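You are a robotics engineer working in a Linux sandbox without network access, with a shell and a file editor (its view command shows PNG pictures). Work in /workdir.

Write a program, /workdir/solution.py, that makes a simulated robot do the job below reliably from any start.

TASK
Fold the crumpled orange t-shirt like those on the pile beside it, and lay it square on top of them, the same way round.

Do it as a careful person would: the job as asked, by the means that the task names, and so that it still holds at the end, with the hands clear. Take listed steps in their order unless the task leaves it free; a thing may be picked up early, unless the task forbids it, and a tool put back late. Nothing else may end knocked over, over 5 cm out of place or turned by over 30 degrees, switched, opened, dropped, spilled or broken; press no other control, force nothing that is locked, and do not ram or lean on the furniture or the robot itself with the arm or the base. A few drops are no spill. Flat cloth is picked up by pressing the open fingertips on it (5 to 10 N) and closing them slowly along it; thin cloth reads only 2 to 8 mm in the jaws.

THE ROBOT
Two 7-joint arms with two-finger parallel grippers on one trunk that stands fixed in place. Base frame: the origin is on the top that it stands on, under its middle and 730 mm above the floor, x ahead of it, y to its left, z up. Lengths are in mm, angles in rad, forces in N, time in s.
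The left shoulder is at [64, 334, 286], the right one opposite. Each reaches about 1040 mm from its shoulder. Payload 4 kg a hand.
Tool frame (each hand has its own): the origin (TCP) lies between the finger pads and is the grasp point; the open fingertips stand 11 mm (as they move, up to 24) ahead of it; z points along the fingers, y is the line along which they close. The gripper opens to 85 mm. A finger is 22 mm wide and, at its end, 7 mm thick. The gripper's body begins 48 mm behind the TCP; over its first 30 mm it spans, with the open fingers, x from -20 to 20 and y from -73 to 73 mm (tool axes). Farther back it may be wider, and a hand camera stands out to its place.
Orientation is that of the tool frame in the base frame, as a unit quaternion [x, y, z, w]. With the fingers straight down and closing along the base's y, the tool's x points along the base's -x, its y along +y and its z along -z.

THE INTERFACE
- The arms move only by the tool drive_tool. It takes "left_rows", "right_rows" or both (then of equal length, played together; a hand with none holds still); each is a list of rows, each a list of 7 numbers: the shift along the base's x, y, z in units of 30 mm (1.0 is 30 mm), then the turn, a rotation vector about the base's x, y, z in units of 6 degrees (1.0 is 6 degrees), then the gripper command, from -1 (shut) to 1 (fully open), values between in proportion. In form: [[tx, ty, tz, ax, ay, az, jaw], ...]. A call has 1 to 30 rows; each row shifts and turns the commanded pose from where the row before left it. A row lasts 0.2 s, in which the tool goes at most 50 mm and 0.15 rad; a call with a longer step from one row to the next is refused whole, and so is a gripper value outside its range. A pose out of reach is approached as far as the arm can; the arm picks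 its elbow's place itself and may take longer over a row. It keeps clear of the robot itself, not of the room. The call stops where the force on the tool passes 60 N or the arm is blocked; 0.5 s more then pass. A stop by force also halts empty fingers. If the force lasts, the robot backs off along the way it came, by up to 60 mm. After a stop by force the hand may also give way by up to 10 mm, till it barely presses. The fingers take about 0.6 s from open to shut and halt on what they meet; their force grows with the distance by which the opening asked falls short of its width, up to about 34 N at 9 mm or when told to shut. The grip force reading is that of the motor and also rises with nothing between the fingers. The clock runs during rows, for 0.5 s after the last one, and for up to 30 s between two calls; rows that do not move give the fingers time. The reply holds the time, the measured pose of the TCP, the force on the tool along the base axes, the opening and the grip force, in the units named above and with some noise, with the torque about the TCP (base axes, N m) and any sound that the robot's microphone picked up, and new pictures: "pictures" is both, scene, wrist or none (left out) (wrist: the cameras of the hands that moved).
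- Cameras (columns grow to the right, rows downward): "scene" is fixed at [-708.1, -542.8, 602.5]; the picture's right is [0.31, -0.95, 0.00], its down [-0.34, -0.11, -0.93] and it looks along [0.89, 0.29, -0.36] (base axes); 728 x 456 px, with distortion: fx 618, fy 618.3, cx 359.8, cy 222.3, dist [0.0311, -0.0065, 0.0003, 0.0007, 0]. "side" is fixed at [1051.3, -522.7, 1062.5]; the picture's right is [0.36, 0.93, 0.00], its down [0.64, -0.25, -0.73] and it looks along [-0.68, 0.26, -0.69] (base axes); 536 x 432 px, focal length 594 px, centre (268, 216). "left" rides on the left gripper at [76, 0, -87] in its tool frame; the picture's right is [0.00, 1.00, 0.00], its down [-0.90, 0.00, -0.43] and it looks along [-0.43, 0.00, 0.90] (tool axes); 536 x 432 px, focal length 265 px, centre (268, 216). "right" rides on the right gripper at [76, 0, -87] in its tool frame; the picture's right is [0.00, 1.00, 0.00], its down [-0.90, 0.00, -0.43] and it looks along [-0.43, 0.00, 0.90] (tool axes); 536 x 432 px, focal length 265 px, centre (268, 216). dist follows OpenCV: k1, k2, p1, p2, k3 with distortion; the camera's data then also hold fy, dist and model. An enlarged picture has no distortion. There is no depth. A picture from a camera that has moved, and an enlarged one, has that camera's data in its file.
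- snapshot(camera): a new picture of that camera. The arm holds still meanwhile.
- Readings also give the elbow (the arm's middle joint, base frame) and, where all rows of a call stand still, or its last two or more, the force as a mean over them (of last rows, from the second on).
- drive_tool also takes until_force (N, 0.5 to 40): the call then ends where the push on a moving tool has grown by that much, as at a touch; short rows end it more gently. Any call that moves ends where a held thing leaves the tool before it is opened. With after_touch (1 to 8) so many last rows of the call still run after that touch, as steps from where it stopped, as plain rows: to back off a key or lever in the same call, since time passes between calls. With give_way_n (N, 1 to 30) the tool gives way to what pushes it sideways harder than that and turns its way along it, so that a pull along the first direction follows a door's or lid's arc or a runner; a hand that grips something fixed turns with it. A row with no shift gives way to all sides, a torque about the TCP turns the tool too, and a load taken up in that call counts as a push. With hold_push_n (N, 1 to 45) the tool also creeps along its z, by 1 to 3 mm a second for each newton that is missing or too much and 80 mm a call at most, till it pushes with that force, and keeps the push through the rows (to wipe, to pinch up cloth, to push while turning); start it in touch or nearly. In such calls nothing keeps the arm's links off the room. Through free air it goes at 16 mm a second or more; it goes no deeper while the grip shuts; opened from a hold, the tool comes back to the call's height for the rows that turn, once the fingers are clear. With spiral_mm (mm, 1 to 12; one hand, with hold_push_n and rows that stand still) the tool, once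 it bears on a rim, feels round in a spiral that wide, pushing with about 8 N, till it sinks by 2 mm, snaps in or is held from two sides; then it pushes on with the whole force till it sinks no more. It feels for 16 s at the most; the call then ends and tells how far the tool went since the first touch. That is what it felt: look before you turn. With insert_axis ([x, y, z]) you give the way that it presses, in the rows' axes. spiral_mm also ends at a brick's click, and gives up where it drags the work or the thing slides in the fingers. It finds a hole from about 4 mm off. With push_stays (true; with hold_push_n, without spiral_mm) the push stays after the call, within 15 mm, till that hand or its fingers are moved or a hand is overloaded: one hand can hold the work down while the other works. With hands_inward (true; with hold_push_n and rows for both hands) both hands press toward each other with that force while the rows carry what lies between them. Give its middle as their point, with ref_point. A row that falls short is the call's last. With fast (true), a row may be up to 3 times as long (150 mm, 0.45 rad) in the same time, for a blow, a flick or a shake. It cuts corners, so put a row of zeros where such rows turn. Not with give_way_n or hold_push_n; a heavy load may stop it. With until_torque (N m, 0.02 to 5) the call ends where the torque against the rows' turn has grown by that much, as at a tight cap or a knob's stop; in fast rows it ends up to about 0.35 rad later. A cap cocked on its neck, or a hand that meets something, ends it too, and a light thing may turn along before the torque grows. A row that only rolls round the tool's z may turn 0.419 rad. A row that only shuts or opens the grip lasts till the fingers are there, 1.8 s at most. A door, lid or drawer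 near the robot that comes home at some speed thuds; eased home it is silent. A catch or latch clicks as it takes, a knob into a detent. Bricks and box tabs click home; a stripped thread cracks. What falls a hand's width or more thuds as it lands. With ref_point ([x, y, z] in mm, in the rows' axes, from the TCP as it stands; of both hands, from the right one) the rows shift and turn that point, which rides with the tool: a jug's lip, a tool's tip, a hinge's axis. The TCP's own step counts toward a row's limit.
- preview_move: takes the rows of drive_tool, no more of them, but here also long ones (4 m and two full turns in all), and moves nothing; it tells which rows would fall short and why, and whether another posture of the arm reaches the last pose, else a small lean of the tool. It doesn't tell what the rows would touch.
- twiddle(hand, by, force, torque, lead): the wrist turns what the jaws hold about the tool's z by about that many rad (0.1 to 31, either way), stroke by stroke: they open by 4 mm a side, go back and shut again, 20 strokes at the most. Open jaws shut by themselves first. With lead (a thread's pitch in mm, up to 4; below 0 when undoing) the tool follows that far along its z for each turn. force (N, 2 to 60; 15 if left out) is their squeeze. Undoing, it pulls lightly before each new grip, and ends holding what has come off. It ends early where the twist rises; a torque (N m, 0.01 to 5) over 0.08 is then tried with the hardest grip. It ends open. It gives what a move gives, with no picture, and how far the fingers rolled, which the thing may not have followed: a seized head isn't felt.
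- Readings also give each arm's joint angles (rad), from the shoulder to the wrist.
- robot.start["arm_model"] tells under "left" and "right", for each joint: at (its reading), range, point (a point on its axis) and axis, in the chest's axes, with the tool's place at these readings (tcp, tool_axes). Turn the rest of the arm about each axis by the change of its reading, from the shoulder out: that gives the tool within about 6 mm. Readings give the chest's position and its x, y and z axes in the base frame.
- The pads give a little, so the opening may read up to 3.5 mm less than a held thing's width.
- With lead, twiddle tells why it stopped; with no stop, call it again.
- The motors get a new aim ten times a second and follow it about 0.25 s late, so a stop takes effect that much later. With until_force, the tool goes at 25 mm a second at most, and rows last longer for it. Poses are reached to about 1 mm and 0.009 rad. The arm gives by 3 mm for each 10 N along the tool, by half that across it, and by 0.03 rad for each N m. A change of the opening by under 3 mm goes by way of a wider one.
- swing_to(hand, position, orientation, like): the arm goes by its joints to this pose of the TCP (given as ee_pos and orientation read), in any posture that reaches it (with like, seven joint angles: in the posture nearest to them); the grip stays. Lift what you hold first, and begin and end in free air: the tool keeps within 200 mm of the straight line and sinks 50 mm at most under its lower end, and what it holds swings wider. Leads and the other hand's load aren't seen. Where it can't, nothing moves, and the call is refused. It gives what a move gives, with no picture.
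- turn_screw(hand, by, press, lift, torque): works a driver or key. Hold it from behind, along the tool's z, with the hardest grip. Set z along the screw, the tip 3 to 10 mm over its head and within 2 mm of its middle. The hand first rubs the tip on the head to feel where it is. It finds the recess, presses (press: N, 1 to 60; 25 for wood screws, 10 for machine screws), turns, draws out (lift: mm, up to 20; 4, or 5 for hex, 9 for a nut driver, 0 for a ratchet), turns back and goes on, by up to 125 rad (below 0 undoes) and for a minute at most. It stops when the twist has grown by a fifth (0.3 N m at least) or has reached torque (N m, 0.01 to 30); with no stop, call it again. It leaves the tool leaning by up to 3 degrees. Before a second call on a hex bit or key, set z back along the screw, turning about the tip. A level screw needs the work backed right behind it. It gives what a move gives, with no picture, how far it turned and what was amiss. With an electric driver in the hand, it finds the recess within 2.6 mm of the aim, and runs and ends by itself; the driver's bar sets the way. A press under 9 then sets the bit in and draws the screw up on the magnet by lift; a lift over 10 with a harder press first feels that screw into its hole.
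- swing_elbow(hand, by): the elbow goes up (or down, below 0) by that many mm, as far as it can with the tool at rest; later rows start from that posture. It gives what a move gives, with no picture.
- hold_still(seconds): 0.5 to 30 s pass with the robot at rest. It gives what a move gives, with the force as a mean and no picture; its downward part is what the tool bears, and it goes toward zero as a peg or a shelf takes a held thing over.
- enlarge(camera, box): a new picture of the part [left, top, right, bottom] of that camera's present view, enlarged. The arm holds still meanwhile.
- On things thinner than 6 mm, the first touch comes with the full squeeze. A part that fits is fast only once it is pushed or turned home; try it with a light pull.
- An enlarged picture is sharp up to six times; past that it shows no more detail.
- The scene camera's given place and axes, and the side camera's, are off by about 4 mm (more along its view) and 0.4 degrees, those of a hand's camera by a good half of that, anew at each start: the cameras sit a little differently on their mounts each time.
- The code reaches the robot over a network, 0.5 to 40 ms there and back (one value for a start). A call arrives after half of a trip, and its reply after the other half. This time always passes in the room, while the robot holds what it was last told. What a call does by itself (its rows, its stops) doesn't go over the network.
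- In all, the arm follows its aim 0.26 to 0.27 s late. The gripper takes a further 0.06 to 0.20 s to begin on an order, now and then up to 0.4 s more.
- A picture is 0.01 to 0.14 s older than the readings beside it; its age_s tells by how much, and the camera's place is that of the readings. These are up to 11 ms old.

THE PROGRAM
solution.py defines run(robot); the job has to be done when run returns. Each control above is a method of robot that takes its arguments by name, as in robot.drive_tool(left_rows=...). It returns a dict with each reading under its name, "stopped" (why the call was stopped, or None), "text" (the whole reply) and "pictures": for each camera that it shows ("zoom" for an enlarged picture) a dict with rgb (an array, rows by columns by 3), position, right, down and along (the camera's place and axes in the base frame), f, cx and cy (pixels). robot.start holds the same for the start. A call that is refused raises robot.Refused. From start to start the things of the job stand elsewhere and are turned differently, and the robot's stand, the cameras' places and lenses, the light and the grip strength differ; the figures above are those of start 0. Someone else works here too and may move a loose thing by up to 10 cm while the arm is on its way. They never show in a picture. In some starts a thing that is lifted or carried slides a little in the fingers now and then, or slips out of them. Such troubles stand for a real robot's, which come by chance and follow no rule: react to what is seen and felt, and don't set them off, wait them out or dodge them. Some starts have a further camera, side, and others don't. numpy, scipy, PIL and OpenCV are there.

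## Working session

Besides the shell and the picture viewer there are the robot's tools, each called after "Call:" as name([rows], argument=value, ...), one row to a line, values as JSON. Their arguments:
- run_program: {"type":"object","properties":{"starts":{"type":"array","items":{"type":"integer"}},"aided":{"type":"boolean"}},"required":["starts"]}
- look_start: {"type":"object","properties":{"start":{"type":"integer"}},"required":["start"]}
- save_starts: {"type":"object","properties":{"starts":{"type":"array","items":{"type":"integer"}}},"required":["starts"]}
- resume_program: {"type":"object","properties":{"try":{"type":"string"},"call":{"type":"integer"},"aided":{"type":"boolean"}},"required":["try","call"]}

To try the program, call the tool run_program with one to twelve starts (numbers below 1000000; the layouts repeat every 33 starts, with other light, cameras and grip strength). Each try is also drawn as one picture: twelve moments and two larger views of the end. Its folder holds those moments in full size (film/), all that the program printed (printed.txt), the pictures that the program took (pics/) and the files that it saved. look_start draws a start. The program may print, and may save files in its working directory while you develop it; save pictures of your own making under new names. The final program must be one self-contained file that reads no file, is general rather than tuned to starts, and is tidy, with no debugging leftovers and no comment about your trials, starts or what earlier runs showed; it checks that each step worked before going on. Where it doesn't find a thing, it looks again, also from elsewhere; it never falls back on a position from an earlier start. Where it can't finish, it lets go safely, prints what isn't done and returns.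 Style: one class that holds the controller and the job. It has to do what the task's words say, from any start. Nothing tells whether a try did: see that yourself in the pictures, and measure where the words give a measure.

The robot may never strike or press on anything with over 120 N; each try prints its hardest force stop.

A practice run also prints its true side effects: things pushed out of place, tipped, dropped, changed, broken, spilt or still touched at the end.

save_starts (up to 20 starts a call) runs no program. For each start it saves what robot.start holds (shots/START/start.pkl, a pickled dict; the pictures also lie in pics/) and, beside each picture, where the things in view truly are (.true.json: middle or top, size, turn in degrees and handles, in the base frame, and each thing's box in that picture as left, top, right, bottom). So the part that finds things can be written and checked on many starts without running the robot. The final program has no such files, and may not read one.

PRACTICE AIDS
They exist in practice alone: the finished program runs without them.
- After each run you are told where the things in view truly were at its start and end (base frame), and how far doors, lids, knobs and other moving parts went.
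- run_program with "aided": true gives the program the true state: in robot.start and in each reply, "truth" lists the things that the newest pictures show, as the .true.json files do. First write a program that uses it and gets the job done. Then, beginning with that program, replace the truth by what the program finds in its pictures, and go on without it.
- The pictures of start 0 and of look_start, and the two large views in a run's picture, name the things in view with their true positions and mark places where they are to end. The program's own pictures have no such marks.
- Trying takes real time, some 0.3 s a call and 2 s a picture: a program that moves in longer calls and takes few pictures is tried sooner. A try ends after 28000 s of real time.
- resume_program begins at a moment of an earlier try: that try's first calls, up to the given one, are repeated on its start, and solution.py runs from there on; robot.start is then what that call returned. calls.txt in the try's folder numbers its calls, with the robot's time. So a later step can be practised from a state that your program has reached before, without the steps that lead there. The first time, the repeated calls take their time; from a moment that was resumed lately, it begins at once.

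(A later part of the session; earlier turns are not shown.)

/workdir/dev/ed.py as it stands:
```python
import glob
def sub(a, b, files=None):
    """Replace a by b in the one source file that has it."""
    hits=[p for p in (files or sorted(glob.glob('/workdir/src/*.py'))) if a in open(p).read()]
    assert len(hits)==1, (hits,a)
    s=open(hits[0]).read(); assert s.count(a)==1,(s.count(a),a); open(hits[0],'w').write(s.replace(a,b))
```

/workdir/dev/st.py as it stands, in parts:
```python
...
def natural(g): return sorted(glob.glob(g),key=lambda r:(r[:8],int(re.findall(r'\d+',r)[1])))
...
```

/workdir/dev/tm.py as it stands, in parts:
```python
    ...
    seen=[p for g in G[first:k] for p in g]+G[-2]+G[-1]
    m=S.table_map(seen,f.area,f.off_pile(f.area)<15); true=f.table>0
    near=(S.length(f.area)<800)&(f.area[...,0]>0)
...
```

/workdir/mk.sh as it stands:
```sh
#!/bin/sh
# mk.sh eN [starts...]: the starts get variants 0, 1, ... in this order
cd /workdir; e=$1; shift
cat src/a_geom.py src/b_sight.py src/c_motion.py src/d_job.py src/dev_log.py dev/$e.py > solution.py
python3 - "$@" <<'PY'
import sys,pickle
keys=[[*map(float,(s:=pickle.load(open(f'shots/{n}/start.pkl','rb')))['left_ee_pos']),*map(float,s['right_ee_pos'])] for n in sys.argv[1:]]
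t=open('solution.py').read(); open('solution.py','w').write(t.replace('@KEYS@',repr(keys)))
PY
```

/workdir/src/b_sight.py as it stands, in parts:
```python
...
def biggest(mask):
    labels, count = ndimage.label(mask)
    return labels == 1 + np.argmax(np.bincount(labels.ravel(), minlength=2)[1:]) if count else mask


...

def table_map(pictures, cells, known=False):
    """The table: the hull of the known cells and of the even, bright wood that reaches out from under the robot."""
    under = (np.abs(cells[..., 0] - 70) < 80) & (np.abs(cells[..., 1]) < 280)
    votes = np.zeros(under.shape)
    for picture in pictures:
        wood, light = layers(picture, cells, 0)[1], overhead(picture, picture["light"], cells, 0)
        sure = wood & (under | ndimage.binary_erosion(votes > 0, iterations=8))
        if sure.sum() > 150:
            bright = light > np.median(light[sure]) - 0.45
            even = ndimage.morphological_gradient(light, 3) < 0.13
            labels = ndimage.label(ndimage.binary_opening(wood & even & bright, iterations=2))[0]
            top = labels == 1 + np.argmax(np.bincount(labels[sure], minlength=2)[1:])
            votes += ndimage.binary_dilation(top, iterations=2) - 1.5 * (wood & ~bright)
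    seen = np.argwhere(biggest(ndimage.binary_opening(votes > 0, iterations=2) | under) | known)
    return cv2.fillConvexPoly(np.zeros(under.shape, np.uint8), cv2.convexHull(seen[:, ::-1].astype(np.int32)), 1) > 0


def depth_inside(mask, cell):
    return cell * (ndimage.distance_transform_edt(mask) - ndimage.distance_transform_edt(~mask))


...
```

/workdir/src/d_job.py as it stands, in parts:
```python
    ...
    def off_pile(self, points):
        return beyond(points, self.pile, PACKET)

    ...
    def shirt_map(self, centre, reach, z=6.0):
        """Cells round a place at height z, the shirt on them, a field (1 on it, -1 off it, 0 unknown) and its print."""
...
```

View /workdir/dev/o.png

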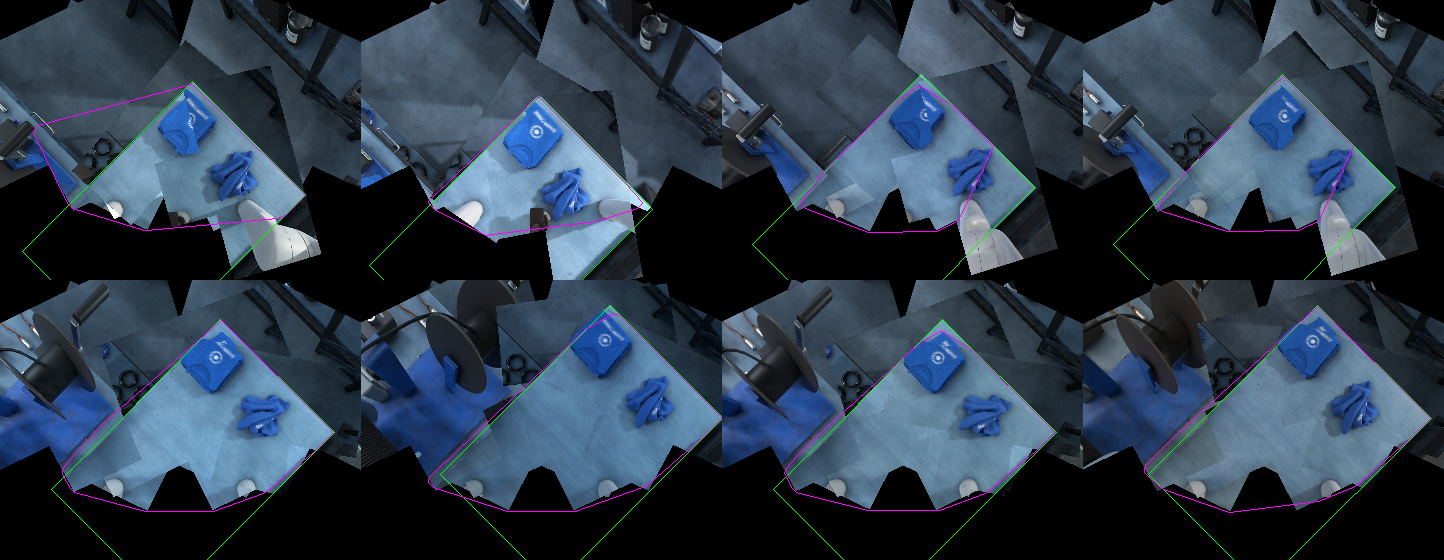

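```bash
cd /workdir; for s in 0 33 17 50 24 57 27; do echo == $s; grep "^pile\|^plans\|STAGE spread\|  drape" runs/018_start$s/log.txt | sed 's/np.float64//g; s/array//g; s/np.int64//g; s/{.name.*//' | cut -c1-330; done; cat dev/pl.py; sed -n 168,200p runs/018_start57/log.txt | grep -v TRUTH | cut -c1-220; sed -n 255,280p runs/018_start57/log.txt | cut -c1-220
```

```text
== 0
pile [428.11  -5.06   2.35] 57.3 
plans 2.4 {('left', 'right'): ((3429.941245329265), ([ 294.  , -188.  ,    2.24])), ('right', 'left'): ((5472.155688482582), ([275.  , 185.  ,   0.78]))} {'right': ((7328.940781738755), ([268.  , -87.  ,  -1.78]), ([ 314.  , -122.  ,   -2.72])), 'left': ((9286.585095735561), ([ 357. , -266. ,    2.3]), ([291.  ,  49.  ,   2.48])
STAGE spread ['right']
  drape ['left', 'right'] [[504.8, 147.7, -1.8], [375.0, -315.3, -1.8]] least margin 22.0 at ((24), (23)) lean 0.59
  drape ['left', 'right'] [[372.9, -66.0, -0.9], [156.9, -236.2, -0.9]] least margin 24.0 at ((45), (70)) lean 0.53
  drape ['left', 'right'] [[299.1, -18.3, -0.8], [419.8, -140.2, -0.8]] least margin 26.0 at ((0), (14)) lean 0.6
== 33
pile [423.99  -3.35   2.35] 59.0 
plans 2.3 {('left', 'right'): ((4046.538138826667), ([ 291.  , -189.  ,    2.24])), ('right', 'left'): ((5861.453529728183), ([275.  , 189.  ,   0.78]))} {'right': ((8154.8381779801675), ([260.  , -83.  ,  -1.76]), ([ 310.  , -122.  ,   -2.72])), 'left': ((10157.731002269731), ([ 353. , -262. ,    2.3]), ([287.  ,  49.  ,   2.48
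STAGE spread ['right']
  drape ['left', 'right'] [[500.8, 147.7, -1.8], [371.0, -315.3, -1.8]] least margin 22.0 at ((24), (23)) lean 0.6
  drape ['left', 'right'] [[369.9, -67.0, -0.9], [153.9, -237.2, -0.9]] least margin 24.0 at ((45), (70)) lean 0.54
  drape ['left', 'right'] [[304.1, -25.9, -0.8], [432.8, -155.6, -0.8]] least margin 31.0 at ((64), (19)) lean 0.6
== 17
pile [492.11 -78.11   2.36] 60.3 
plans 2.3 {('left', 'right'): ((3141.3374250029597), ([ 318.  , -220.  ,    2.34])), ('right', 'left'): ((3139.7343639618985), ([326.  , 119.  ,   0.86]))} {'right': ((5307.754523808152), ([ 407.  , -301.  ,    2.66]), ([294.  ,  22.  ,   2.46])), 'left': ((6290.919224967094), ([435.  , 127.  ,   3.02]), ([302. ,  10. ,   2.5]))
STAGE spread ['right']
  drape ['left', 'right'] [[618.3, -27.2, 0.2], [151.3, -119.1, 0.2]] least margin 37.0 at ((24), (36)) lean 0.09
  drape ['left', 'right'] [[384.3, -90.7, -0.8], [186.4, -281.7, -0.8]] least margin 29.0 at ((27), (19)) lean 0.5
  drape ['left', 'right'] [[375.1, -104.2, -0.8], [492.2, -220.7, -0.8]] least margin 26.0 at ((0), (14)) lean 0.6
== 50
pile [493.77 -74.56   2.35] 63.1 
plans 2.5 {('left', 'right'): ((2848.163332139993), ([ 322.  , -220.  ,    2.36])), ('right', 'left'): ((3141.671923952755), ([326.  , 119.  ,   0.84]))} {'right': ((5039.053078548998), ([ 415.  , -297.  ,    2.72]), ([298.  ,  22.  ,   2.46])), 'left': ((6075.298041341322), ([435., 127.,   3.]), ([290.  ,  -2.  ,   2.44]))}
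STAGE spread ['right']
  drape ['left', 'right'] [[624.7, -26.7, 0.2], [152.9, -119.6, 0.2]] least margin 33.0 at ((0), (0)) lean 0.14
  drape ['left', 'right'] [[385.7, -89.4, -0.8], [191.7, -284.3, -0.8]] least margin 29.0 at ((26), (19)) lean 0.48
  drape ['left', 'right'] [[368.5, -91.7, -0.8], [483.5, -207.6, -0.8]] least margin 25.0 at ((0), (14)) lean 0.6
== 24
pile [387.88  30.77   2.35] 58.2 
plans 2.4 {('left', 'right'): ((19688.269353218377), ([ 271.  , -153.  ,    2.16])), ('right', 'left'): ((27710.102951571687), ([248. , 201. ,   0.9]))} {'right': ((28389.788846880743), ([193.  , -21.  ,  -1.56]), ([295. , -79. ,  -2.6])), 'left': ((33980.279664282774), ([ 333.  , -235.  ,    2.28]), ([275.  ,  88.  ,   2.52]))}
STAGE spread ['right']
  drape ['left', 'right'] [[452.1, 211.6, -1.7], [378.7, -263.6, -1.7]] least margin 23.0 at ((24), (23)) lean 0.55
  drape ['left', 'right'] [[359.4, -37.7, -1.0], [130.5, -190.1, -1.0]] least margin 10.0 at ((0), (17)) lean 0.49
  drape ['left', 'right'] [[268.1, 8.0, -0.8], [390.2, -114.9, -0.8]] least margin 30.0 at ((25), (43)) lean 0.6
== 57
pile [386.73  34.56   2.35] 58.9 
plans 2.4 {('left', 'right'): ((19062.573731278735), ([ 267.  , -145.  ,    2.14])), ('right', 'left'): ((28899.57146949742), ([252.  , 212.  ,   0.94]))} {'right': ((29921.670356599523), ([205. , -21. ,  -1.6]), ([279.  , 111.  ,   2.52])), 'left': ((29883.319299930823), ([194. ,  96. ,   1.6]), ([256., 142.,   2.]))}
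STAGE spread ['left']
  drape ['right', 'left'] [[527.1, -46.7, 2.9], [63.2, 79.5, -3.4]] least margin 6.0 at ((27), (35)) lean 0.9
STAGE spread ['left']
  drape ['right', 'left'] [[527.1, -46.7, -0.3], [63.2, 79.5, -3.4]] least margin 6.0 at ((27), (35)) lean 0.9
== 27
pile [459.38 -39.58   2.36] 54.6 
plans 2.5 {('left', 'right'): ((1953.7998507417037), ([ 314.  , -223.  ,    2.24])), ('right', 'left'): ((3966.249027206327), ([299.  , 154.  ,   0.78]))} {'right': ((4518.651515365311), ([ 396.  , -219.  ,   -2.34]), ([298.  ,  26.  ,   2.46])), 'left': ((6217.183329553384), ([307.  ,  69.  ,   1.98]), ([286.  , -14.  ,   2.38]
STAGE spread ['right']
  drape ['left', 'right'] [[624.7, -22.7, 0.2], [152.9, -115.6, 0.2]] least margin 7.0 at ((0), (23)) lean 0.54
  drape ['left', 'right'] [[392.9, -101.0, -0.9], [176.9, -271.2, -0.9]] least margin 23.0 at ((46), (70)) lean 0.53
  drape ['left', 'right'] [[324.4, -47.3, -0.8], [459.4, -182.5, -0.8]] least margin 31.0 at ((0), (14)) lean 0.6
"""Planning alone, on the true table; draws the plans."""
import sys,os,time,importlib.util,io
sys.path.insert(0,'/workdir/dev')
import mock, numpy as np, cv2
spec=importlib.util.spec_from_file_location('S','/workdir/solution.py'); S=importlib.util.module_from_spec(spec); spec.loader.exec_module(S)
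np.set_printoptions(precision=2,suppress=True,linewidth=200)
F=[]
def folder(s):
    x,y,a=mock.LAY[s]; a=np.radians(a); tb=lambda p:(np.asarray(p,float)-(x,y))@mock.R2(a)
    f=S.ShirtFolder.__new__(S.ShirtFolder); f.area=S.grid((300,0),900,5.); T=tb(mock.TABLE)
    m=np.zeros(f.area.shape[:2],np.uint8); cv2.fillPoly(m,[((T-f.area[0,0])/5).round().astype(np.int32)[:,::-1]],1); f.table=S.depth_inside(m>0,5.)
    f.pile=np.array([*tb((0,0)),S.wrap(np.pi-a)]); f.pile_top=62.; f.openings={}; f.halvings={}; f.T=T; F[:]=[f]; return f
def poses(frame,moment):
    P={}; A={}
    for h,(u,v,z,t,tilt) in moment.items():
        xy,tp=S.placed([(u,v),np.add((u,v),tilt)],frame); yaw=S.facing(h,xy,frame[2]+t,2.6)
        if z: P[h]=S.posed(h,xy,max(z,F[0].lowest(xy)),yaw); P[h][4:]+=tp-xy
        else: A[h]=xy,yaw
    return {**P,**S.pinch_poses(A)}
if __name__=='__main__':
  tiles=[]
  for s in map(int,sys.argv[1:]):
    f=folder(s); calls=[]; base=S.ShirtFolder.site
    def site(self,cloth,over,stages,near):
        r=base(self,cloth,over,stages,near); calls.append((r,cloth,stages,near)); return r
    f.site=site.__get__(f); t=time.time(); f.plan(); t=time.time()-t
    px=lambda q:(np.stack([750-q[...,1],900-q[...,0]],-1)/3.4).astype(np.int32)
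    im=np.full((310,440,3),60,np.uint8); cv2.fillPoly(im,[px(f.T)],(120,165,200))
    cv2.fillPoly(im,[px(S.placed(S.PACKET*np.array([(1,1),(1,-1),(-1,-1),(-1,1)]),f.pile))],(30,60,150))
    for c in ((60,330),(60,-330),(0,0)): cv2.circle(im,tuple(map(int,px(np.array(c,float)))),14,(230,230,230),-1)
    op=min(f.openings.values(),key=lambda v:v[0]); near=[c for c in calls if c[0][1] is op[2]][0][3]; hv=[v for v in f.halvings.values() if (v[1][:2]==near[:2]).all()][0]
    print(s,'t %.1f'%t,'halvings',[round(v[0]) for v in f.halvings.values()],'openings',{k:round(v[0]) for k,v in f.openings.items()})
    for name,frame,col in (('trail',op[1],(0,200,200)),('diag',op[2],(255,0,0)),('half',hv[1],(0,130,0))):
        (cost,_),cloth,stages,_=[c for c in calls if c[0][1] is frame][0]
        poly={'diag':np.vstack([(172,-200),(172,-92),(216,-103),(270,-9),S.SHOULDERS,(-270,-9)])*(1,1),'half':S.HALVED,'trail':np.array([(0,0),(0,370.)])}[name]
        cv2.polylines(im,[px(S.placed(poly,frame))],name=='half',col,2); out=[]
        for m in stages:
            P=poses(frame,m); sl=f.slack(P); out.append('%d(m%d@%d l%.1f)'%(f.strain(frame[None],m)[0],sl.min(),sl.argmin(),max(S.length(p[4:]) for p in P.values())))
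            for h,p in P.items(): cv2.putText(im,h[0].upper() if p[2]<30 else h[0],tuple(map(int,px(p)+(-4,4))),0,.42,tuple(c*.7 for c in col),1)
        print('    ',name,round(cost),frame.round(1),*out)
    cv2.putText(im,str(s),(4,18),0,.6,(0,255,0),2); tiles.append(im)
  while len(tiles)%4: tiles.append(0*tiles[0])
  cv2.imwrite('/workdir/dev/o.png',np.vstack([np.hstack(tiles[i:i+4]) for i in range(0,len(tiles),4)]))
     r [257. 137.  76.] [1.8  0.01 0.  ] err [ 0.3 -0.3  0. ] 0.4 F[-0.1, 0.5, 0.1] w4.5 g43.9 q[ 0.95  0.76 -0.36  1.6   0.34  0.84  0.34] E69
    option ['right', 'left'] [[256.5, 137.1, 1.8], [183.8, 465.9, -2.1]] -> [[527.1, -46.7, 2.9], [63.2, 79.5, -3.4]] 97115 425 6.0 [27, 35]
  drape ['right', 'left'] [[527.1, -46.7, 2.9], [63.2, 79.5, -3.4]] least margin 6.0 at (np.int64(27), np.int64(35)) lean 0.9
#37 [725 t=100.3 cpu 0.1] drive_tool n=11 {'pictures': 'wrist', 'fast': True}
     l [144. 376. 400.] [-3.4  -0.23  0.49] err [ 0.7 -0.1  0.1] 0.5 F[0.1, -0.1, -0.1] w2.3 g43.6 q[ 0.3  -0.32 -0.16  1.95  0.3   1.93  3.  ] E29
     r [608. 249. 399.] [2.88 0.5  0.53] err [ 0.3 -0.1 -0.6] 0.3 F[-0.4, -0.4, 0.2] w4.5 g44.0 q[ 0.59  0.79 -0.65  0.74  0.61  1.    1.82] E73
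SHOT hang spread 37
  pile band 0.0 0.0 [0. 0.]
#38 [764 t=102.0 cpu 0.1] drive_tool n=12 {}
     l [126. 308. 332.] [-3.41 -0.47  0.7 ] err [ 62.3 229.  233.6] 29.4 F[0.3, -0.4, -0.4] w2.3 g43.8 q[ 0.44  0.07 -0.4   2.07  0.12  1.84  2.53] E19
     r [585. 171. 320.] [2.88 0.29 0.28] err [ 58.2 218.1 222.2] 23.2 F[-1.2, -0.9, -0.5] w4.5 g43.5 q[ 0.55  0.83 -0.65  0.75  0.55  1.27  1.9 ] E75
     ! left hand out of reach, approached as far as the arm can: row 4 (row 4: the arm would meet the robot's body; short by 16.0 mm and 0.052 rad)
TROUBLE an arm fell short of its aim
SHOT trouble 38
#39 snapshot {'camera': 'scene'}
#40 snapshot {'camera': 'side'}
#41 [787 t=103.1 cpu 0.0] hold_still n=0 {}
     l [126. 309. 332.] [-3.41 -0.47  0.7 ] err [ 62.3 229.2 233.7] 29.4 F[0.8, -0.4, -0.6] w2.3 g44.0 q[ 0.44  0.07 -0.4   2.07  0.12  1.84  2.53] E19
     r [586. 171. 321.] [2.88 0.29 0.28] err [ 58.4 218.  222.6] 23.2 F[-0.6, 0.5, -0.5] w4.5 g44.2 q[ 0.55  0.83 -0.65  0.75  0.55  1.27  1.9 ] E74
#42 [878 t=108.6 cpu 0.0] drive_tool n=19 {'fast': True}
     l [125. 309. 332.] [-3.41 -0.47  0.7 ] err [-0.1  0.1  0. ] 0.1 F[0.0, -1.4, -0.6] w2.3 g43.7 q[ 0.44  0.07 -0.4   2.07  0.12  1.84  2.53] E19
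     r [ 498. -440.  520.] [-0.25  0.3  -0.07] err [1.6 1.8 0.4] 0.4 F[0.3, 0.6, 0.1] w40.3 g0.0 q[-0.33  0.16 -0.1   1.04  0.02  1.64 -0.02] E10
STAGE spread ['left']
#43 [940 t=111.3 cpu 0.0] drive_tool n=10 {'fast': True}
     l [194.  96. 617.] [-2.33  0.2  -0.36] err [ 0.1 -0.2  1.9] 0.2 F[-0.5, -1.2, -1.9] w2.3 g44.1 q[ 0.15 -0.26 -0.42  1.08 -0.31  1.91  1.59] E85
     r [ 498. -440.  520.] [-0.25  0.3  -0.07] err [1.7 1.6 0.2] 0.4 F[0.1, 1.1, 0.7] w40.3 g0.0 q[-0.33  0.16 -0.1   1.04  0.02  1.64 -0.02] E10
     r [ 494. -442.  520.] [-0.24  0.29 -0.07] err [-1.8 -1.2 -0.1] 0.4 F[0.5, 0.6, -0.3] w40.1 g0.1 q[ 0.01  0.15  0.35  1.06 -0.08  1.64  0.07] E12
     TRUTH {'centre': [238.0, 345.0, 44.0], 'corners': [[107.0, 322.0, 319.0], [295.0, 202.0, 2.0], [358.0, 380.0, -176.0], [222.0, 422.0, -2.0]], 'top_z': 328.0, 'own_corners': [[295.0, 202.0, 2.0], [347.0, 366.0, -183.
STAGE put_down ['left']
#56 [1748 t=143.0 cpu 0.0] drive_tool n=15 {}
     l [192. 411. 356.] [-1.73 -0.23  0.02] err [ -8.  254.8 237.4] 49.8 F[-0.4, 0.1, -0.3] w2.3 g43.4 q[-0.17 -0.23  0.14  1.92  0.12  1.67  2.03] E20
     r [ 495. -442.  520.] [-0.25  0.29 -0.07] err [-1.3 -0.8 -0.2] 0.3 F[0.8, 0.0, -0.4] w40.1 g0.0 q[ 0.01  0.15  0.35  1.06 -0.08  1.64  0.07] E14
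     TRUTH {'centre': [199.0, 452.0, 39.0], 'corners': [[127.0, 430.0, 11.0], [291.0, 297.0, 2.0], [306.0, 327.0, 2.0], [166.0, 555.0, -71.0]], 'top_z': 347.0, 'own_corners': [[291.0, 297.0, 2.0], [246.0, 462.0, -219.0],
#57 [1874 t=147.4 cpu 0.0] drive_tool n=14 {}
     l [199. 156. 119.] [-0.9  -0.13  0.15] err [-0.7 -0.2 -0.1] 0.3 F[-0.3, 0.6, 0.2] w40.3 g0.0 q[ 0.74  0.3  -0.18  2.3   0.06  0.76 -0.07] E23
     r [ 495. -442.  520.] [-0.25  0.29 -0.07] err [-1.3 -0.8 -0.2] 0.3 F[0.0, 0.4, -0.5] w40.1 g0.1 q[ 0.01  0.15  0.35  1.06 -0.08  1.64  0.07] E14
     TRUTH {'centre': [334.0, 473.0, -706.0], 'corners': [[215.0, 415.0, -719.0], [358.0, 321.0, -707.0], [525.0, 597.0, -723.0], [350.0, 595.0, -677.0]], 'top_z': -647.0, 'own_corners': [[382.0, 345.0, -695.0], [244.0, 
#58 [1894 t=150.6 cpu 0.0] drive_tool n=13 {'fast': True}
     l [496. 440. 518.] [0.25 0.29 0.06] err [ 0.3 -1.7 -2. ] 0.5 F[0.6, 1.1, 0.1] w40.3 g0.0 q[ 0.01  0.16  0.35  1.06 -0.09  1.64  0.06] E15
     r [ 495. -442.  520.] [-0.25  0.29 -0.07] err [-1.2 -0.7 -0.1] 0.3 F[1.4, -0.2, 0.4] w40.1 g0.1 q[ 0.01  0.15  0.35  1.06 -0.08  1.64  0.07] E14
     TRUTH {'centre': [334.0, 473.0, -706.0], 'corners': [[215.0, 415.0, -719.0], [358.0, 321.0, -707.0], [525.0, 597.0, -723.0], [351.0, 595.0, -675.0]], 'top_z': -647.0, 'own_corners': [[382.0, 345.0, -695.0], [244.0, 
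#59 [1901 t=154.0 cpu 0.0] drive_tool n=10 {'pictures': 'wrist', 'fast': True}
     l [497. 440. 518.] [0.25 0.29 0.07] err [ 0.9 -1.3 -1.6] 0.3 F[0.6, -0.7, 0.3] w40.3 g0.0 q[ 0.01  0.15  0.35  1.06 -0.08  1.64  0.06] E15
     r [156. 138. 384.] [1.37 0.09 0.41] err [-0.5 -0.7 -1.5] 0.3 F[-0.5, 0.5, 0.3] w85.3 g0.2 q[ 0.99  0.12 -0.43  1.58  0.08  1.03 -0.06] E24
     TRUTH {'centre': [334.0, 473.0, -706.0], 'corners': [[215.0, 415.0, -719.0], [358.0, 321.0, -707.0], [525.0, 597.0, -723.0], [351.0, 595.0, -675.0]], 'top_z': -647.0, 'own_corners': [[382.0, 345.0, -695.0], [244.0, 
SHOT after put_down 59
  > find_print (array([188.48, 295.92,   0.  ]), 0.0)
TROUBLE the shirt is not where it was
SHOT trouble 59
#60 snapshot {'camera': 'scene'}
     TRUTH {'centre': [334.0, 473.0, -706.0], 'corners': [[215.0, 415.0, -719.0], [358.0, 321.0, -707.0], [525.0, 597.0, -723.0], [351.0, 595.0, -675.0]], 'top_z': -647.0, 'own_corners': [[382.0, 345.0, -695.0], [244.0, 
#61 snapshot {'camera': 'side'}
```

```bash
cd /workdir; grep -n "STAGE lay_on_pile" runs/018_start35/log.txt; awk '/STAGE lay_on_pile/{f=1} f' runs/018_start35/log.txt | grep -v TRUTH | head -40 | cut -c1-330; grep -B14 "STAGE lay_on_pile" runs/018_start35/log.txt | grep "^     [lr] " | tail -2 | cut -c1-200; cat runs/018_start35/printed.txt; tail -8 runs/018_start35/calls.txt | cut -c1-300
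```

```text
167:STAGE lay_on_pile [array([303.43, -41.22,   2.63]), 0.0]
STAGE lay_on_pile [array([303.43, -41.22,   2.63]), 0.0]
    option ['right', 'left'] [[186.3, -97.4, -0.5], [361.6, -194.9, -0.5]] -> [[207.6, 146.7, -0.0], [403.2, 146.4, -0.0]] 378 123 28.0 [34, 40]
    option ['left', 'right'] [[186.4, -97.4, -0.5], [361.6, -194.9, -0.5]] -> [[207.6, 146.7, -0.0], [403.2, 146.4, -0.0]] 411 128 26.0 [29, 43]
    option ['right', 'left'] [[186.3, -97.4, 2.6], [361.6, -194.9, -0.5]] -> [[207.6, 146.7, 3.1], [403.2, 146.4, -0.0]] 643 153 23.0 [37, 16]
#33 [1139 t=103.1 cpu 0.6] drive_tool n=9 {'pictures': 'wrist', 'fast': True}
     l [349. -82. 189.] [-0.68 -0.06 -0.05] err [-12.5 113.   97.9] 10.6 F[5.0, -1.5, 0.3] w85.2 g0.0 q[ 1.03  0.56  0.19  1.5  -0.2   1.09 -0.1 ] E22
     r [ 266. -170.  254.] [-0.51  0.11  0.03] err [ 79.8 -73.1 162.9] 6.5 F[-5.3, 2.7, 0.3] w85.3 g0.2 q[ 0.35 -0.12 -0.32  2.15  0.01  1.   -1.19] E18
     ! stops so far: 1, the hardest at 60 N
     ! stopped in row 7 (right hand): the force on the tool passed its limit at 60 N (the readings are from after the stop); the commanded pose is now the measured one
TROUBLE stopped in row 7 (right hand): the force on the tool passed its limit at 60 N (the readings are from after the stop); the commanded pose is now the measured one
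SHOT trouble 33
#34 snapshot {'camera': 'scene'}
#35 snapshot {'camera': 'side'}
#36 [1144 t=104.2 cpu 0.0] hold_still n=0 {}
     l [348. -82. 189.] [-0.67 -0.06 -0.05] err [-13.1 112.9  97.6] 10.5 F[4.6, -0.5, 0.0] w85.2 g0.1 q[ 1.02  0.56  0.19  1.5  -0.2   1.1  -0.1 ] E20
     r [ 266. -171.  254.] [-0.51  0.11  0.03] err [ 80.2 -73.4 163. ] 6.4 F[-4.3, 1.7, 0.3] w85.3 g0.1 q[ 0.35 -0.12 -0.32  2.15  0.01  1.   -1.18] E13
     ! stops so far: 1, the hardest at 60 N
#37 [1150 t=107.7 cpu 0.0] drive_tool n=11 {'fast': True}
     l [345. -82. 190.] [-0.69 -0.06 -0.05] err [-3.7 -0.1  1.1] 0.9 F[0.1, 0.2, -1.0] w85.2 g0.0 q[ 1.03  0.55  0.18  1.51 -0.2   1.09 -0.1 ] E22
     r [ 498. -443.  522.] [-0.26  0.29 -0.08] err [ 1.6 -1.6  1.9] 0.5 F[0.1, -0.4, -0.8] w39.8 g0.0 q[-0.11  0.16  0.2   1.03 -0.04  1.65  0.03] E5
     ! stops so far: 1, the hardest at 60 N
#38 [1157 t=112.3 cpu 0.0] drive_tool n=14 {'fast': True}
     l [493. 443. 518.] [0.24 0.3  0.08] err [-3.1  1.3 -1.9] 0.8 F[-0.2, -0.2, -0.1] w40.5 g0.2 q[ 0.21  0.15  0.6   1.08 -0.12  1.63  0.11] E24
     r [ 498. -442.  522.] [-0.26  0.3  -0.08] err [ 1.7 -1.1  1.9] 0.6 F[-0.3, -0.5, 0.9] w39.8 g0.0 q[-0.11  0.16  0.2   1.04 -0.04  1.64  0.03] E4
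     ! stops so far: 1, the hardest at 60 N
#39 [1165 t=115.1 cpu 0.0] drive_tool n=7 {'pictures': 'wrist', 'fast': True}
     l [273.  10. 385.] [-0.99  0.15 -0.22] err [-2.4  0.1  0.2] 0.7 F[-0.5, -0.6, 1.1] w84.8 g0.1 q[ 0.96 -0.02 -0.03  1.67  0.    1.24  0.  ] E5
     r [ 497. -443.  522.] [-0.26  0.3  -0.08] err [ 0.6 -1.5  2.1] 0.6 F[-0.5, -0.1, -0.2] w39.8 g0.1 q[-0.11  0.15  0.2   1.04 -0.04  1.64  0.03] E5
     ! stops so far: 1, the hardest at 60 N
SHOT after lay_on_pile 39
#40 snapshot {'camera': 'scene'}
#41 snapshot {'camera': 'side'}
  > find_print (array([305.  , -40.33,   2.63]), np.float32(0.5467845))
  extents [[-143.0, 73.0], [-140.0, 88.0], [-134.0, 100.0], [-126.0, 107.0], [-121.0, 84.0]] widths [[-184.0, 172.0], [-190.0, 194.0], [-196.0, 182.0], [-198.0, 154.0]] abcdn [[-204.0, 60.0], [133.0, 109.0], [161.0, -28.0], [-161.0, -70.0], [-2.0, 77.0]]
  > find_print (array([305.  , -40.33,   2.63]), np.float32(0.5467845))
     l [274.  17. 384.] [-0.97  0.13 -0.19] err [-0.2 -0.9 -1.1] 0.2 F[-0.6, 0.2, -0.6] w85.2 g0.1 q[ 1.68 -0.04  0.69  1.67  0.04  1.26 -0.03] E15
     r [ 494. -445.  520.] [-0.25  0.29 -0.07] err [-1.8 -3.4 -0.5] 0.3 F[0.2, -0.3, -0.8] w24.2 g0.1 q[-0.13  0.15  0.18  1.05 -0.04  1.65  0.04] E5
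Going on from a new look: stopped in row 7 (right hand): the force on the tool passed its limit at 60 N (the readings are from after the stop); the commanded pose is now the measured one
['pick_up', 'spread', 'halve', 'lay_on_pile']
34 103.2 s snapshot
35 103.2 s snapshot
36 104.2 s hold_still
37 107.7 s drive_tool
38 112.3 s drive_tool
39 115.1 s drive_tool
40 115.2 s snapshot
41 115.3 s snapshot
```

```bash
cd /workdir; cat > dev/bias.py <<'EOF'
import sys,re,glob; sys.path.insert(0,'dev')
import numpy as np
from st import natural
def head(a): return np.array([np.cos(a),np.sin(a)])
for run in [r for g in sys.argv[1:] for r in natural('runs/'+g)]:
    L=open(run+'/log.txt').read()
    if 'STAGE lay_on_pile' not in L or 'END print' not in L: continue
    a,b=L.split('STAGE lay_on_pile',1)
    pile=np.array(re.findall(r'\npile \[(.*?)\]',L)[-1].split(),float)
    ex=re.findall(r'  extents (\[\[.*?\]\]) widths (\[\[.*?\]\])',a)[-1]; ext,wid=eval(ex[0]),np.array(eval(ex[1]))
    d=re.search(r'  drape (\[.*?\]) (\[\[.*?\]\])',b); e=re.search(r'END print \[(.*?)\] (\S+) out (\S+)',b)
    if not d or not e: continue
    ends=np.array(eval(d[2]))[:,:2]; side=np.sign((ends.mean(0)-pile[:2])@head(pile[2]-np.pi/2))
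    across,along=map(float,e[1].split()); ex2=re.findall(r'  extents (\[\[.*?\]\]) widths (\[\[.*?\]\])',b)[0]; w2=np.array(eval(ex2[1]))
    k=int(side>0); fr=np.array(re.search(r'array\(\[(.*?)\]',b)[1].split(','),float)
    print(run[5:].ljust(12),'dist %3.0f'%np.linalg.norm(fr[:2]-pile[:2]),'side',int(side),'hold edge',np.abs(wid[:,k]),'far',np.abs(wid[:,1-k]),'away %4.0f'%(-side*across),'along %3.0f'%along,e[2],'out',e[3],'| hold edge',np.abs(w2[:,k])[:3].mean().round(),'far',np.abs(w2[:,1-k])[:3].mean().round())
EOF
python3 dev/bias.py '016_*' '017_*' '018_*'
```

```text
017_start3   dist 337 side -1 hold edge [181. 212. 182. 181.] far [179. 203. 174. 165.] away    1 along  19 0.05 out 14.0 | hold edge 101.0 far 116.0
017_start14  dist 336 side -1 hold edge [181. 189. 179. 180.] far [187. 181. 166. 156.] away    5 along  18 0.04 out 3.0 | hold edge 107.0 far 102.0
017_start15  dist 334 side -1 hold edge [166. 209. 186. 174.] far [168. 188. 172. 170.] away   -3 along  19 0.15 out 19.0 | hold edge 108.0 far 124.0
017_start16  dist 287 side -1 hold edge [184. 189. 176. 167.] far [175. 179. 170. 154.] away    1 along  19 0.01 out 6.0 | hold edge 100.0 far 103.0
017_start17  dist 285 side -1 hold edge [174. 211. 184. 159.] far [179. 191. 170. 166.] away   10 along  23 -0.02 out 6.0 | hold edge 110.0 far 94.0
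017_start20  dist 335 side -1 hold edge [185. 221. 190. 160.] far [185. 179. 159. 129.] away  -19 along  18 0.02 out 18.0 | hold edge 82.0 far 130.0
017_start21  dist 309 side -1 hold edge [177. 209. 183. 168.] far [182. 183. 170. 159.] away  -21 along  20 0.03 out 6.0 | hold edge 75.0 far 130.0
017_start23  dist 396 side -1 hold edge [188. 200. 177. 180.] far [152. 206. 182. 165.] away    2 along  -8 0.03 out 12.0 | hold edge 101.0 far 108.0
017_start25  dist 312 side -1 hold edge [177. 217. 184. 183.] far [175. 198. 178. 159.] away   13 along   3 -0.07 out 17.0 | hold edge 109.0 far 93.0
017_start29  dist 288 side -1 hold edge [152. 231. 230. 168.] far [172. 183. 173. 168.] away    1 along -22 0.03 out 21.0 | hold edge 100.0 far 114.0
018_start0   dist 236 side -1 hold edge [179. 215. 180. 147.] far [118. 112. 111. 111.] away   12 along   2 -0.03 out 7.0 | hold edge 108.0 far 92.0
018_start17  dist 230 side -1 hold edge [150. 193. 200. 151.] far [105. 106. 108. 110.] away   33 along  10 0.03 out 15.0 | hold edge 135.0 far 84.0
018_start24  dist 214 side -1 hold edge [176. 223. 194. 170.] far [167.  93.  83.  74.] away   12 along  -8 0.03 out 13.0 | hold edge 112.0 far 93.0
018_start27  dist 235 side -1 hold edge [167. 210. 187. 164.] far [128. 116. 111. 107.] away   16 along  18 -0.03 out 5.0 | hold edge 116.0 far 83.0
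018_start33  dist 222 side -1 hold edge [162. 191. 178. 155.] far [128. 105.  96.  90.] away   27 along -15 0.04 out 11.0 | hold edge 124.0 far 83.0
018_start34  dist 525 side -1 hold edge [178. 182. 171. 160.] far [205. 194. 159. 133.] away   -8 along  24 0.15 out 22.0 | hold edge 101.0 far 121.0
018_start50  dist 235 side -1 hold edge [159. 202. 189. 169.] far [103. 110. 116. 123.] away   31 along  17 0.06 out 19.0 | hold edge 132.0 far 86.0
018_start62  dist 291 side -1 hold edge [177. 196. 177. 168.] far [191. 182. 170. 166.] away   -3 along  -9 -0.01 out 27.0 | hold edge 98.0 far 110.0
018_start70  dist 313 side -1 hold edge [181. 194. 178. 154.] far [182. 183. 184. 182.] away    3 along  18 0.01 out 5.0 | hold edge 104.0 far 104.0
```

```bash
cd /workdir; cp -r src old/src018b; python3 - <<'EOF'
import sys; sys.path.insert(0,'dev')
from ed import sub
sub('''def table_map(pictures, cells, known=False):
    """The table: the hull of the known cells and of the even, bright wood that reaches out from under the robot."""
    under = (np.abs(cells[..., 0] - 70) < 80) & (np.abs(cells[..., 1]) < 280)
    votes = np.zeros(under.shape)
''','''def table_map(pictures, cells, things):
    """The table: the hull of the even, bright wood that reaches out broadly from under the robot and round the things on it."""
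    under = (np.abs(cells[..., 0] - 70) < 80) & (np.abs(cells[..., 1]) < 280)
    votes, things = np.zeros(under.shape), depth_inside(things | under, 5.0) > -30
''')
sub('''            labels = ndimage.label(ndimage.binary_opening(wood & even & bright, iterations=2))[0]
            top = labels == 1 + np.argmax(np.bincount(labels[sure], minlength=2)[1:])
            votes += ndimage.binary_dilation(top, iterations=2) - 1.5 * (wood & ~bright)
    seen = np.argwhere(biggest(ndimage.binary_opening(votes > 0, iterations=2) | under) | known)
''','''            top = ndimage.binary_opening(wood & even & bright, iterations=2)
            labels = ndimage.label(top | things)[0]
            top &= labels == 1 + np.argmax(np.bincount(labels[sure], minlength=2)[1:])
            votes += ndimage.binary_dilation(top, iterations=2) - 1.5 * (wood & ~bright)
    wood = ndimage.binary_opening(votes > 0, iterations=2)
    broad = biggest(depth_inside(wood | things, 5.0) > 60)
    seen = np.argwhere(wood & (depth_inside(broad, 5.0) > -90) | under)
''')
EOF
./mk.sh e11; python3 - <<'EOF'
s=open('dev/tm.py').read()
s=s.replace("m=S.table_map(seen,f.area,f.off_pile(f.area)<15)","f.pictures=seen; cells,cloth,_,_=f.shirt_map((300,0),900,15.); m=S.table_map(seen,f.area,(f.off_pile(f.area)<15)|cloth[::2,::2])")
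open('dev/tm.py','w').write(s)
EOF
python3 dev/tm.py '016_*' '017_*' '018_*' | awk '{print $1,$6,$10}' | xargs -n 12;  python3 dev/tm.py '018_*' 017_start15 017_start29 016_start19 017_start23 >/dev/null
```

```text
runs/016_start1 0 120 runs/016_start2 5 50 runs/016_start4 10 110 runs/016_start5 10 110
runs/016_start6 5 50 runs/016_start8 5 105 runs/016_start9 5 110 runs/016_start10 5 120
runs/016_start11 5 125 runs/016_start12 10 110 runs/016_start13 0 57 runs/016_start19 42 81
runs/017_start0 5 216 runs/017_start3 5 53 runs/017_start14 10 105 runs/017_start15 18 113
runs/017_start16 5 110 runs/017_start17 0 237 runs/017_start20 5 110 runs/017_start21 5 70
runs/017_start23 5 198 runs/017_start25 5 70 runs/017_start27 0 233 runs/017_start29 25 216
runs/018_start0 5 216 runs/018_start17 5 237 runs/018_start24 0 177 runs/018_start27 0 230
runs/018_start33 0 219 runs/018_start34 0 120 runs/018_start35 5 50 runs/018_start50 5 233
runs/018_start57 5 184 runs/018_start60 25 237 runs/018_start62 42 134 runs/018_start70 5 110
```

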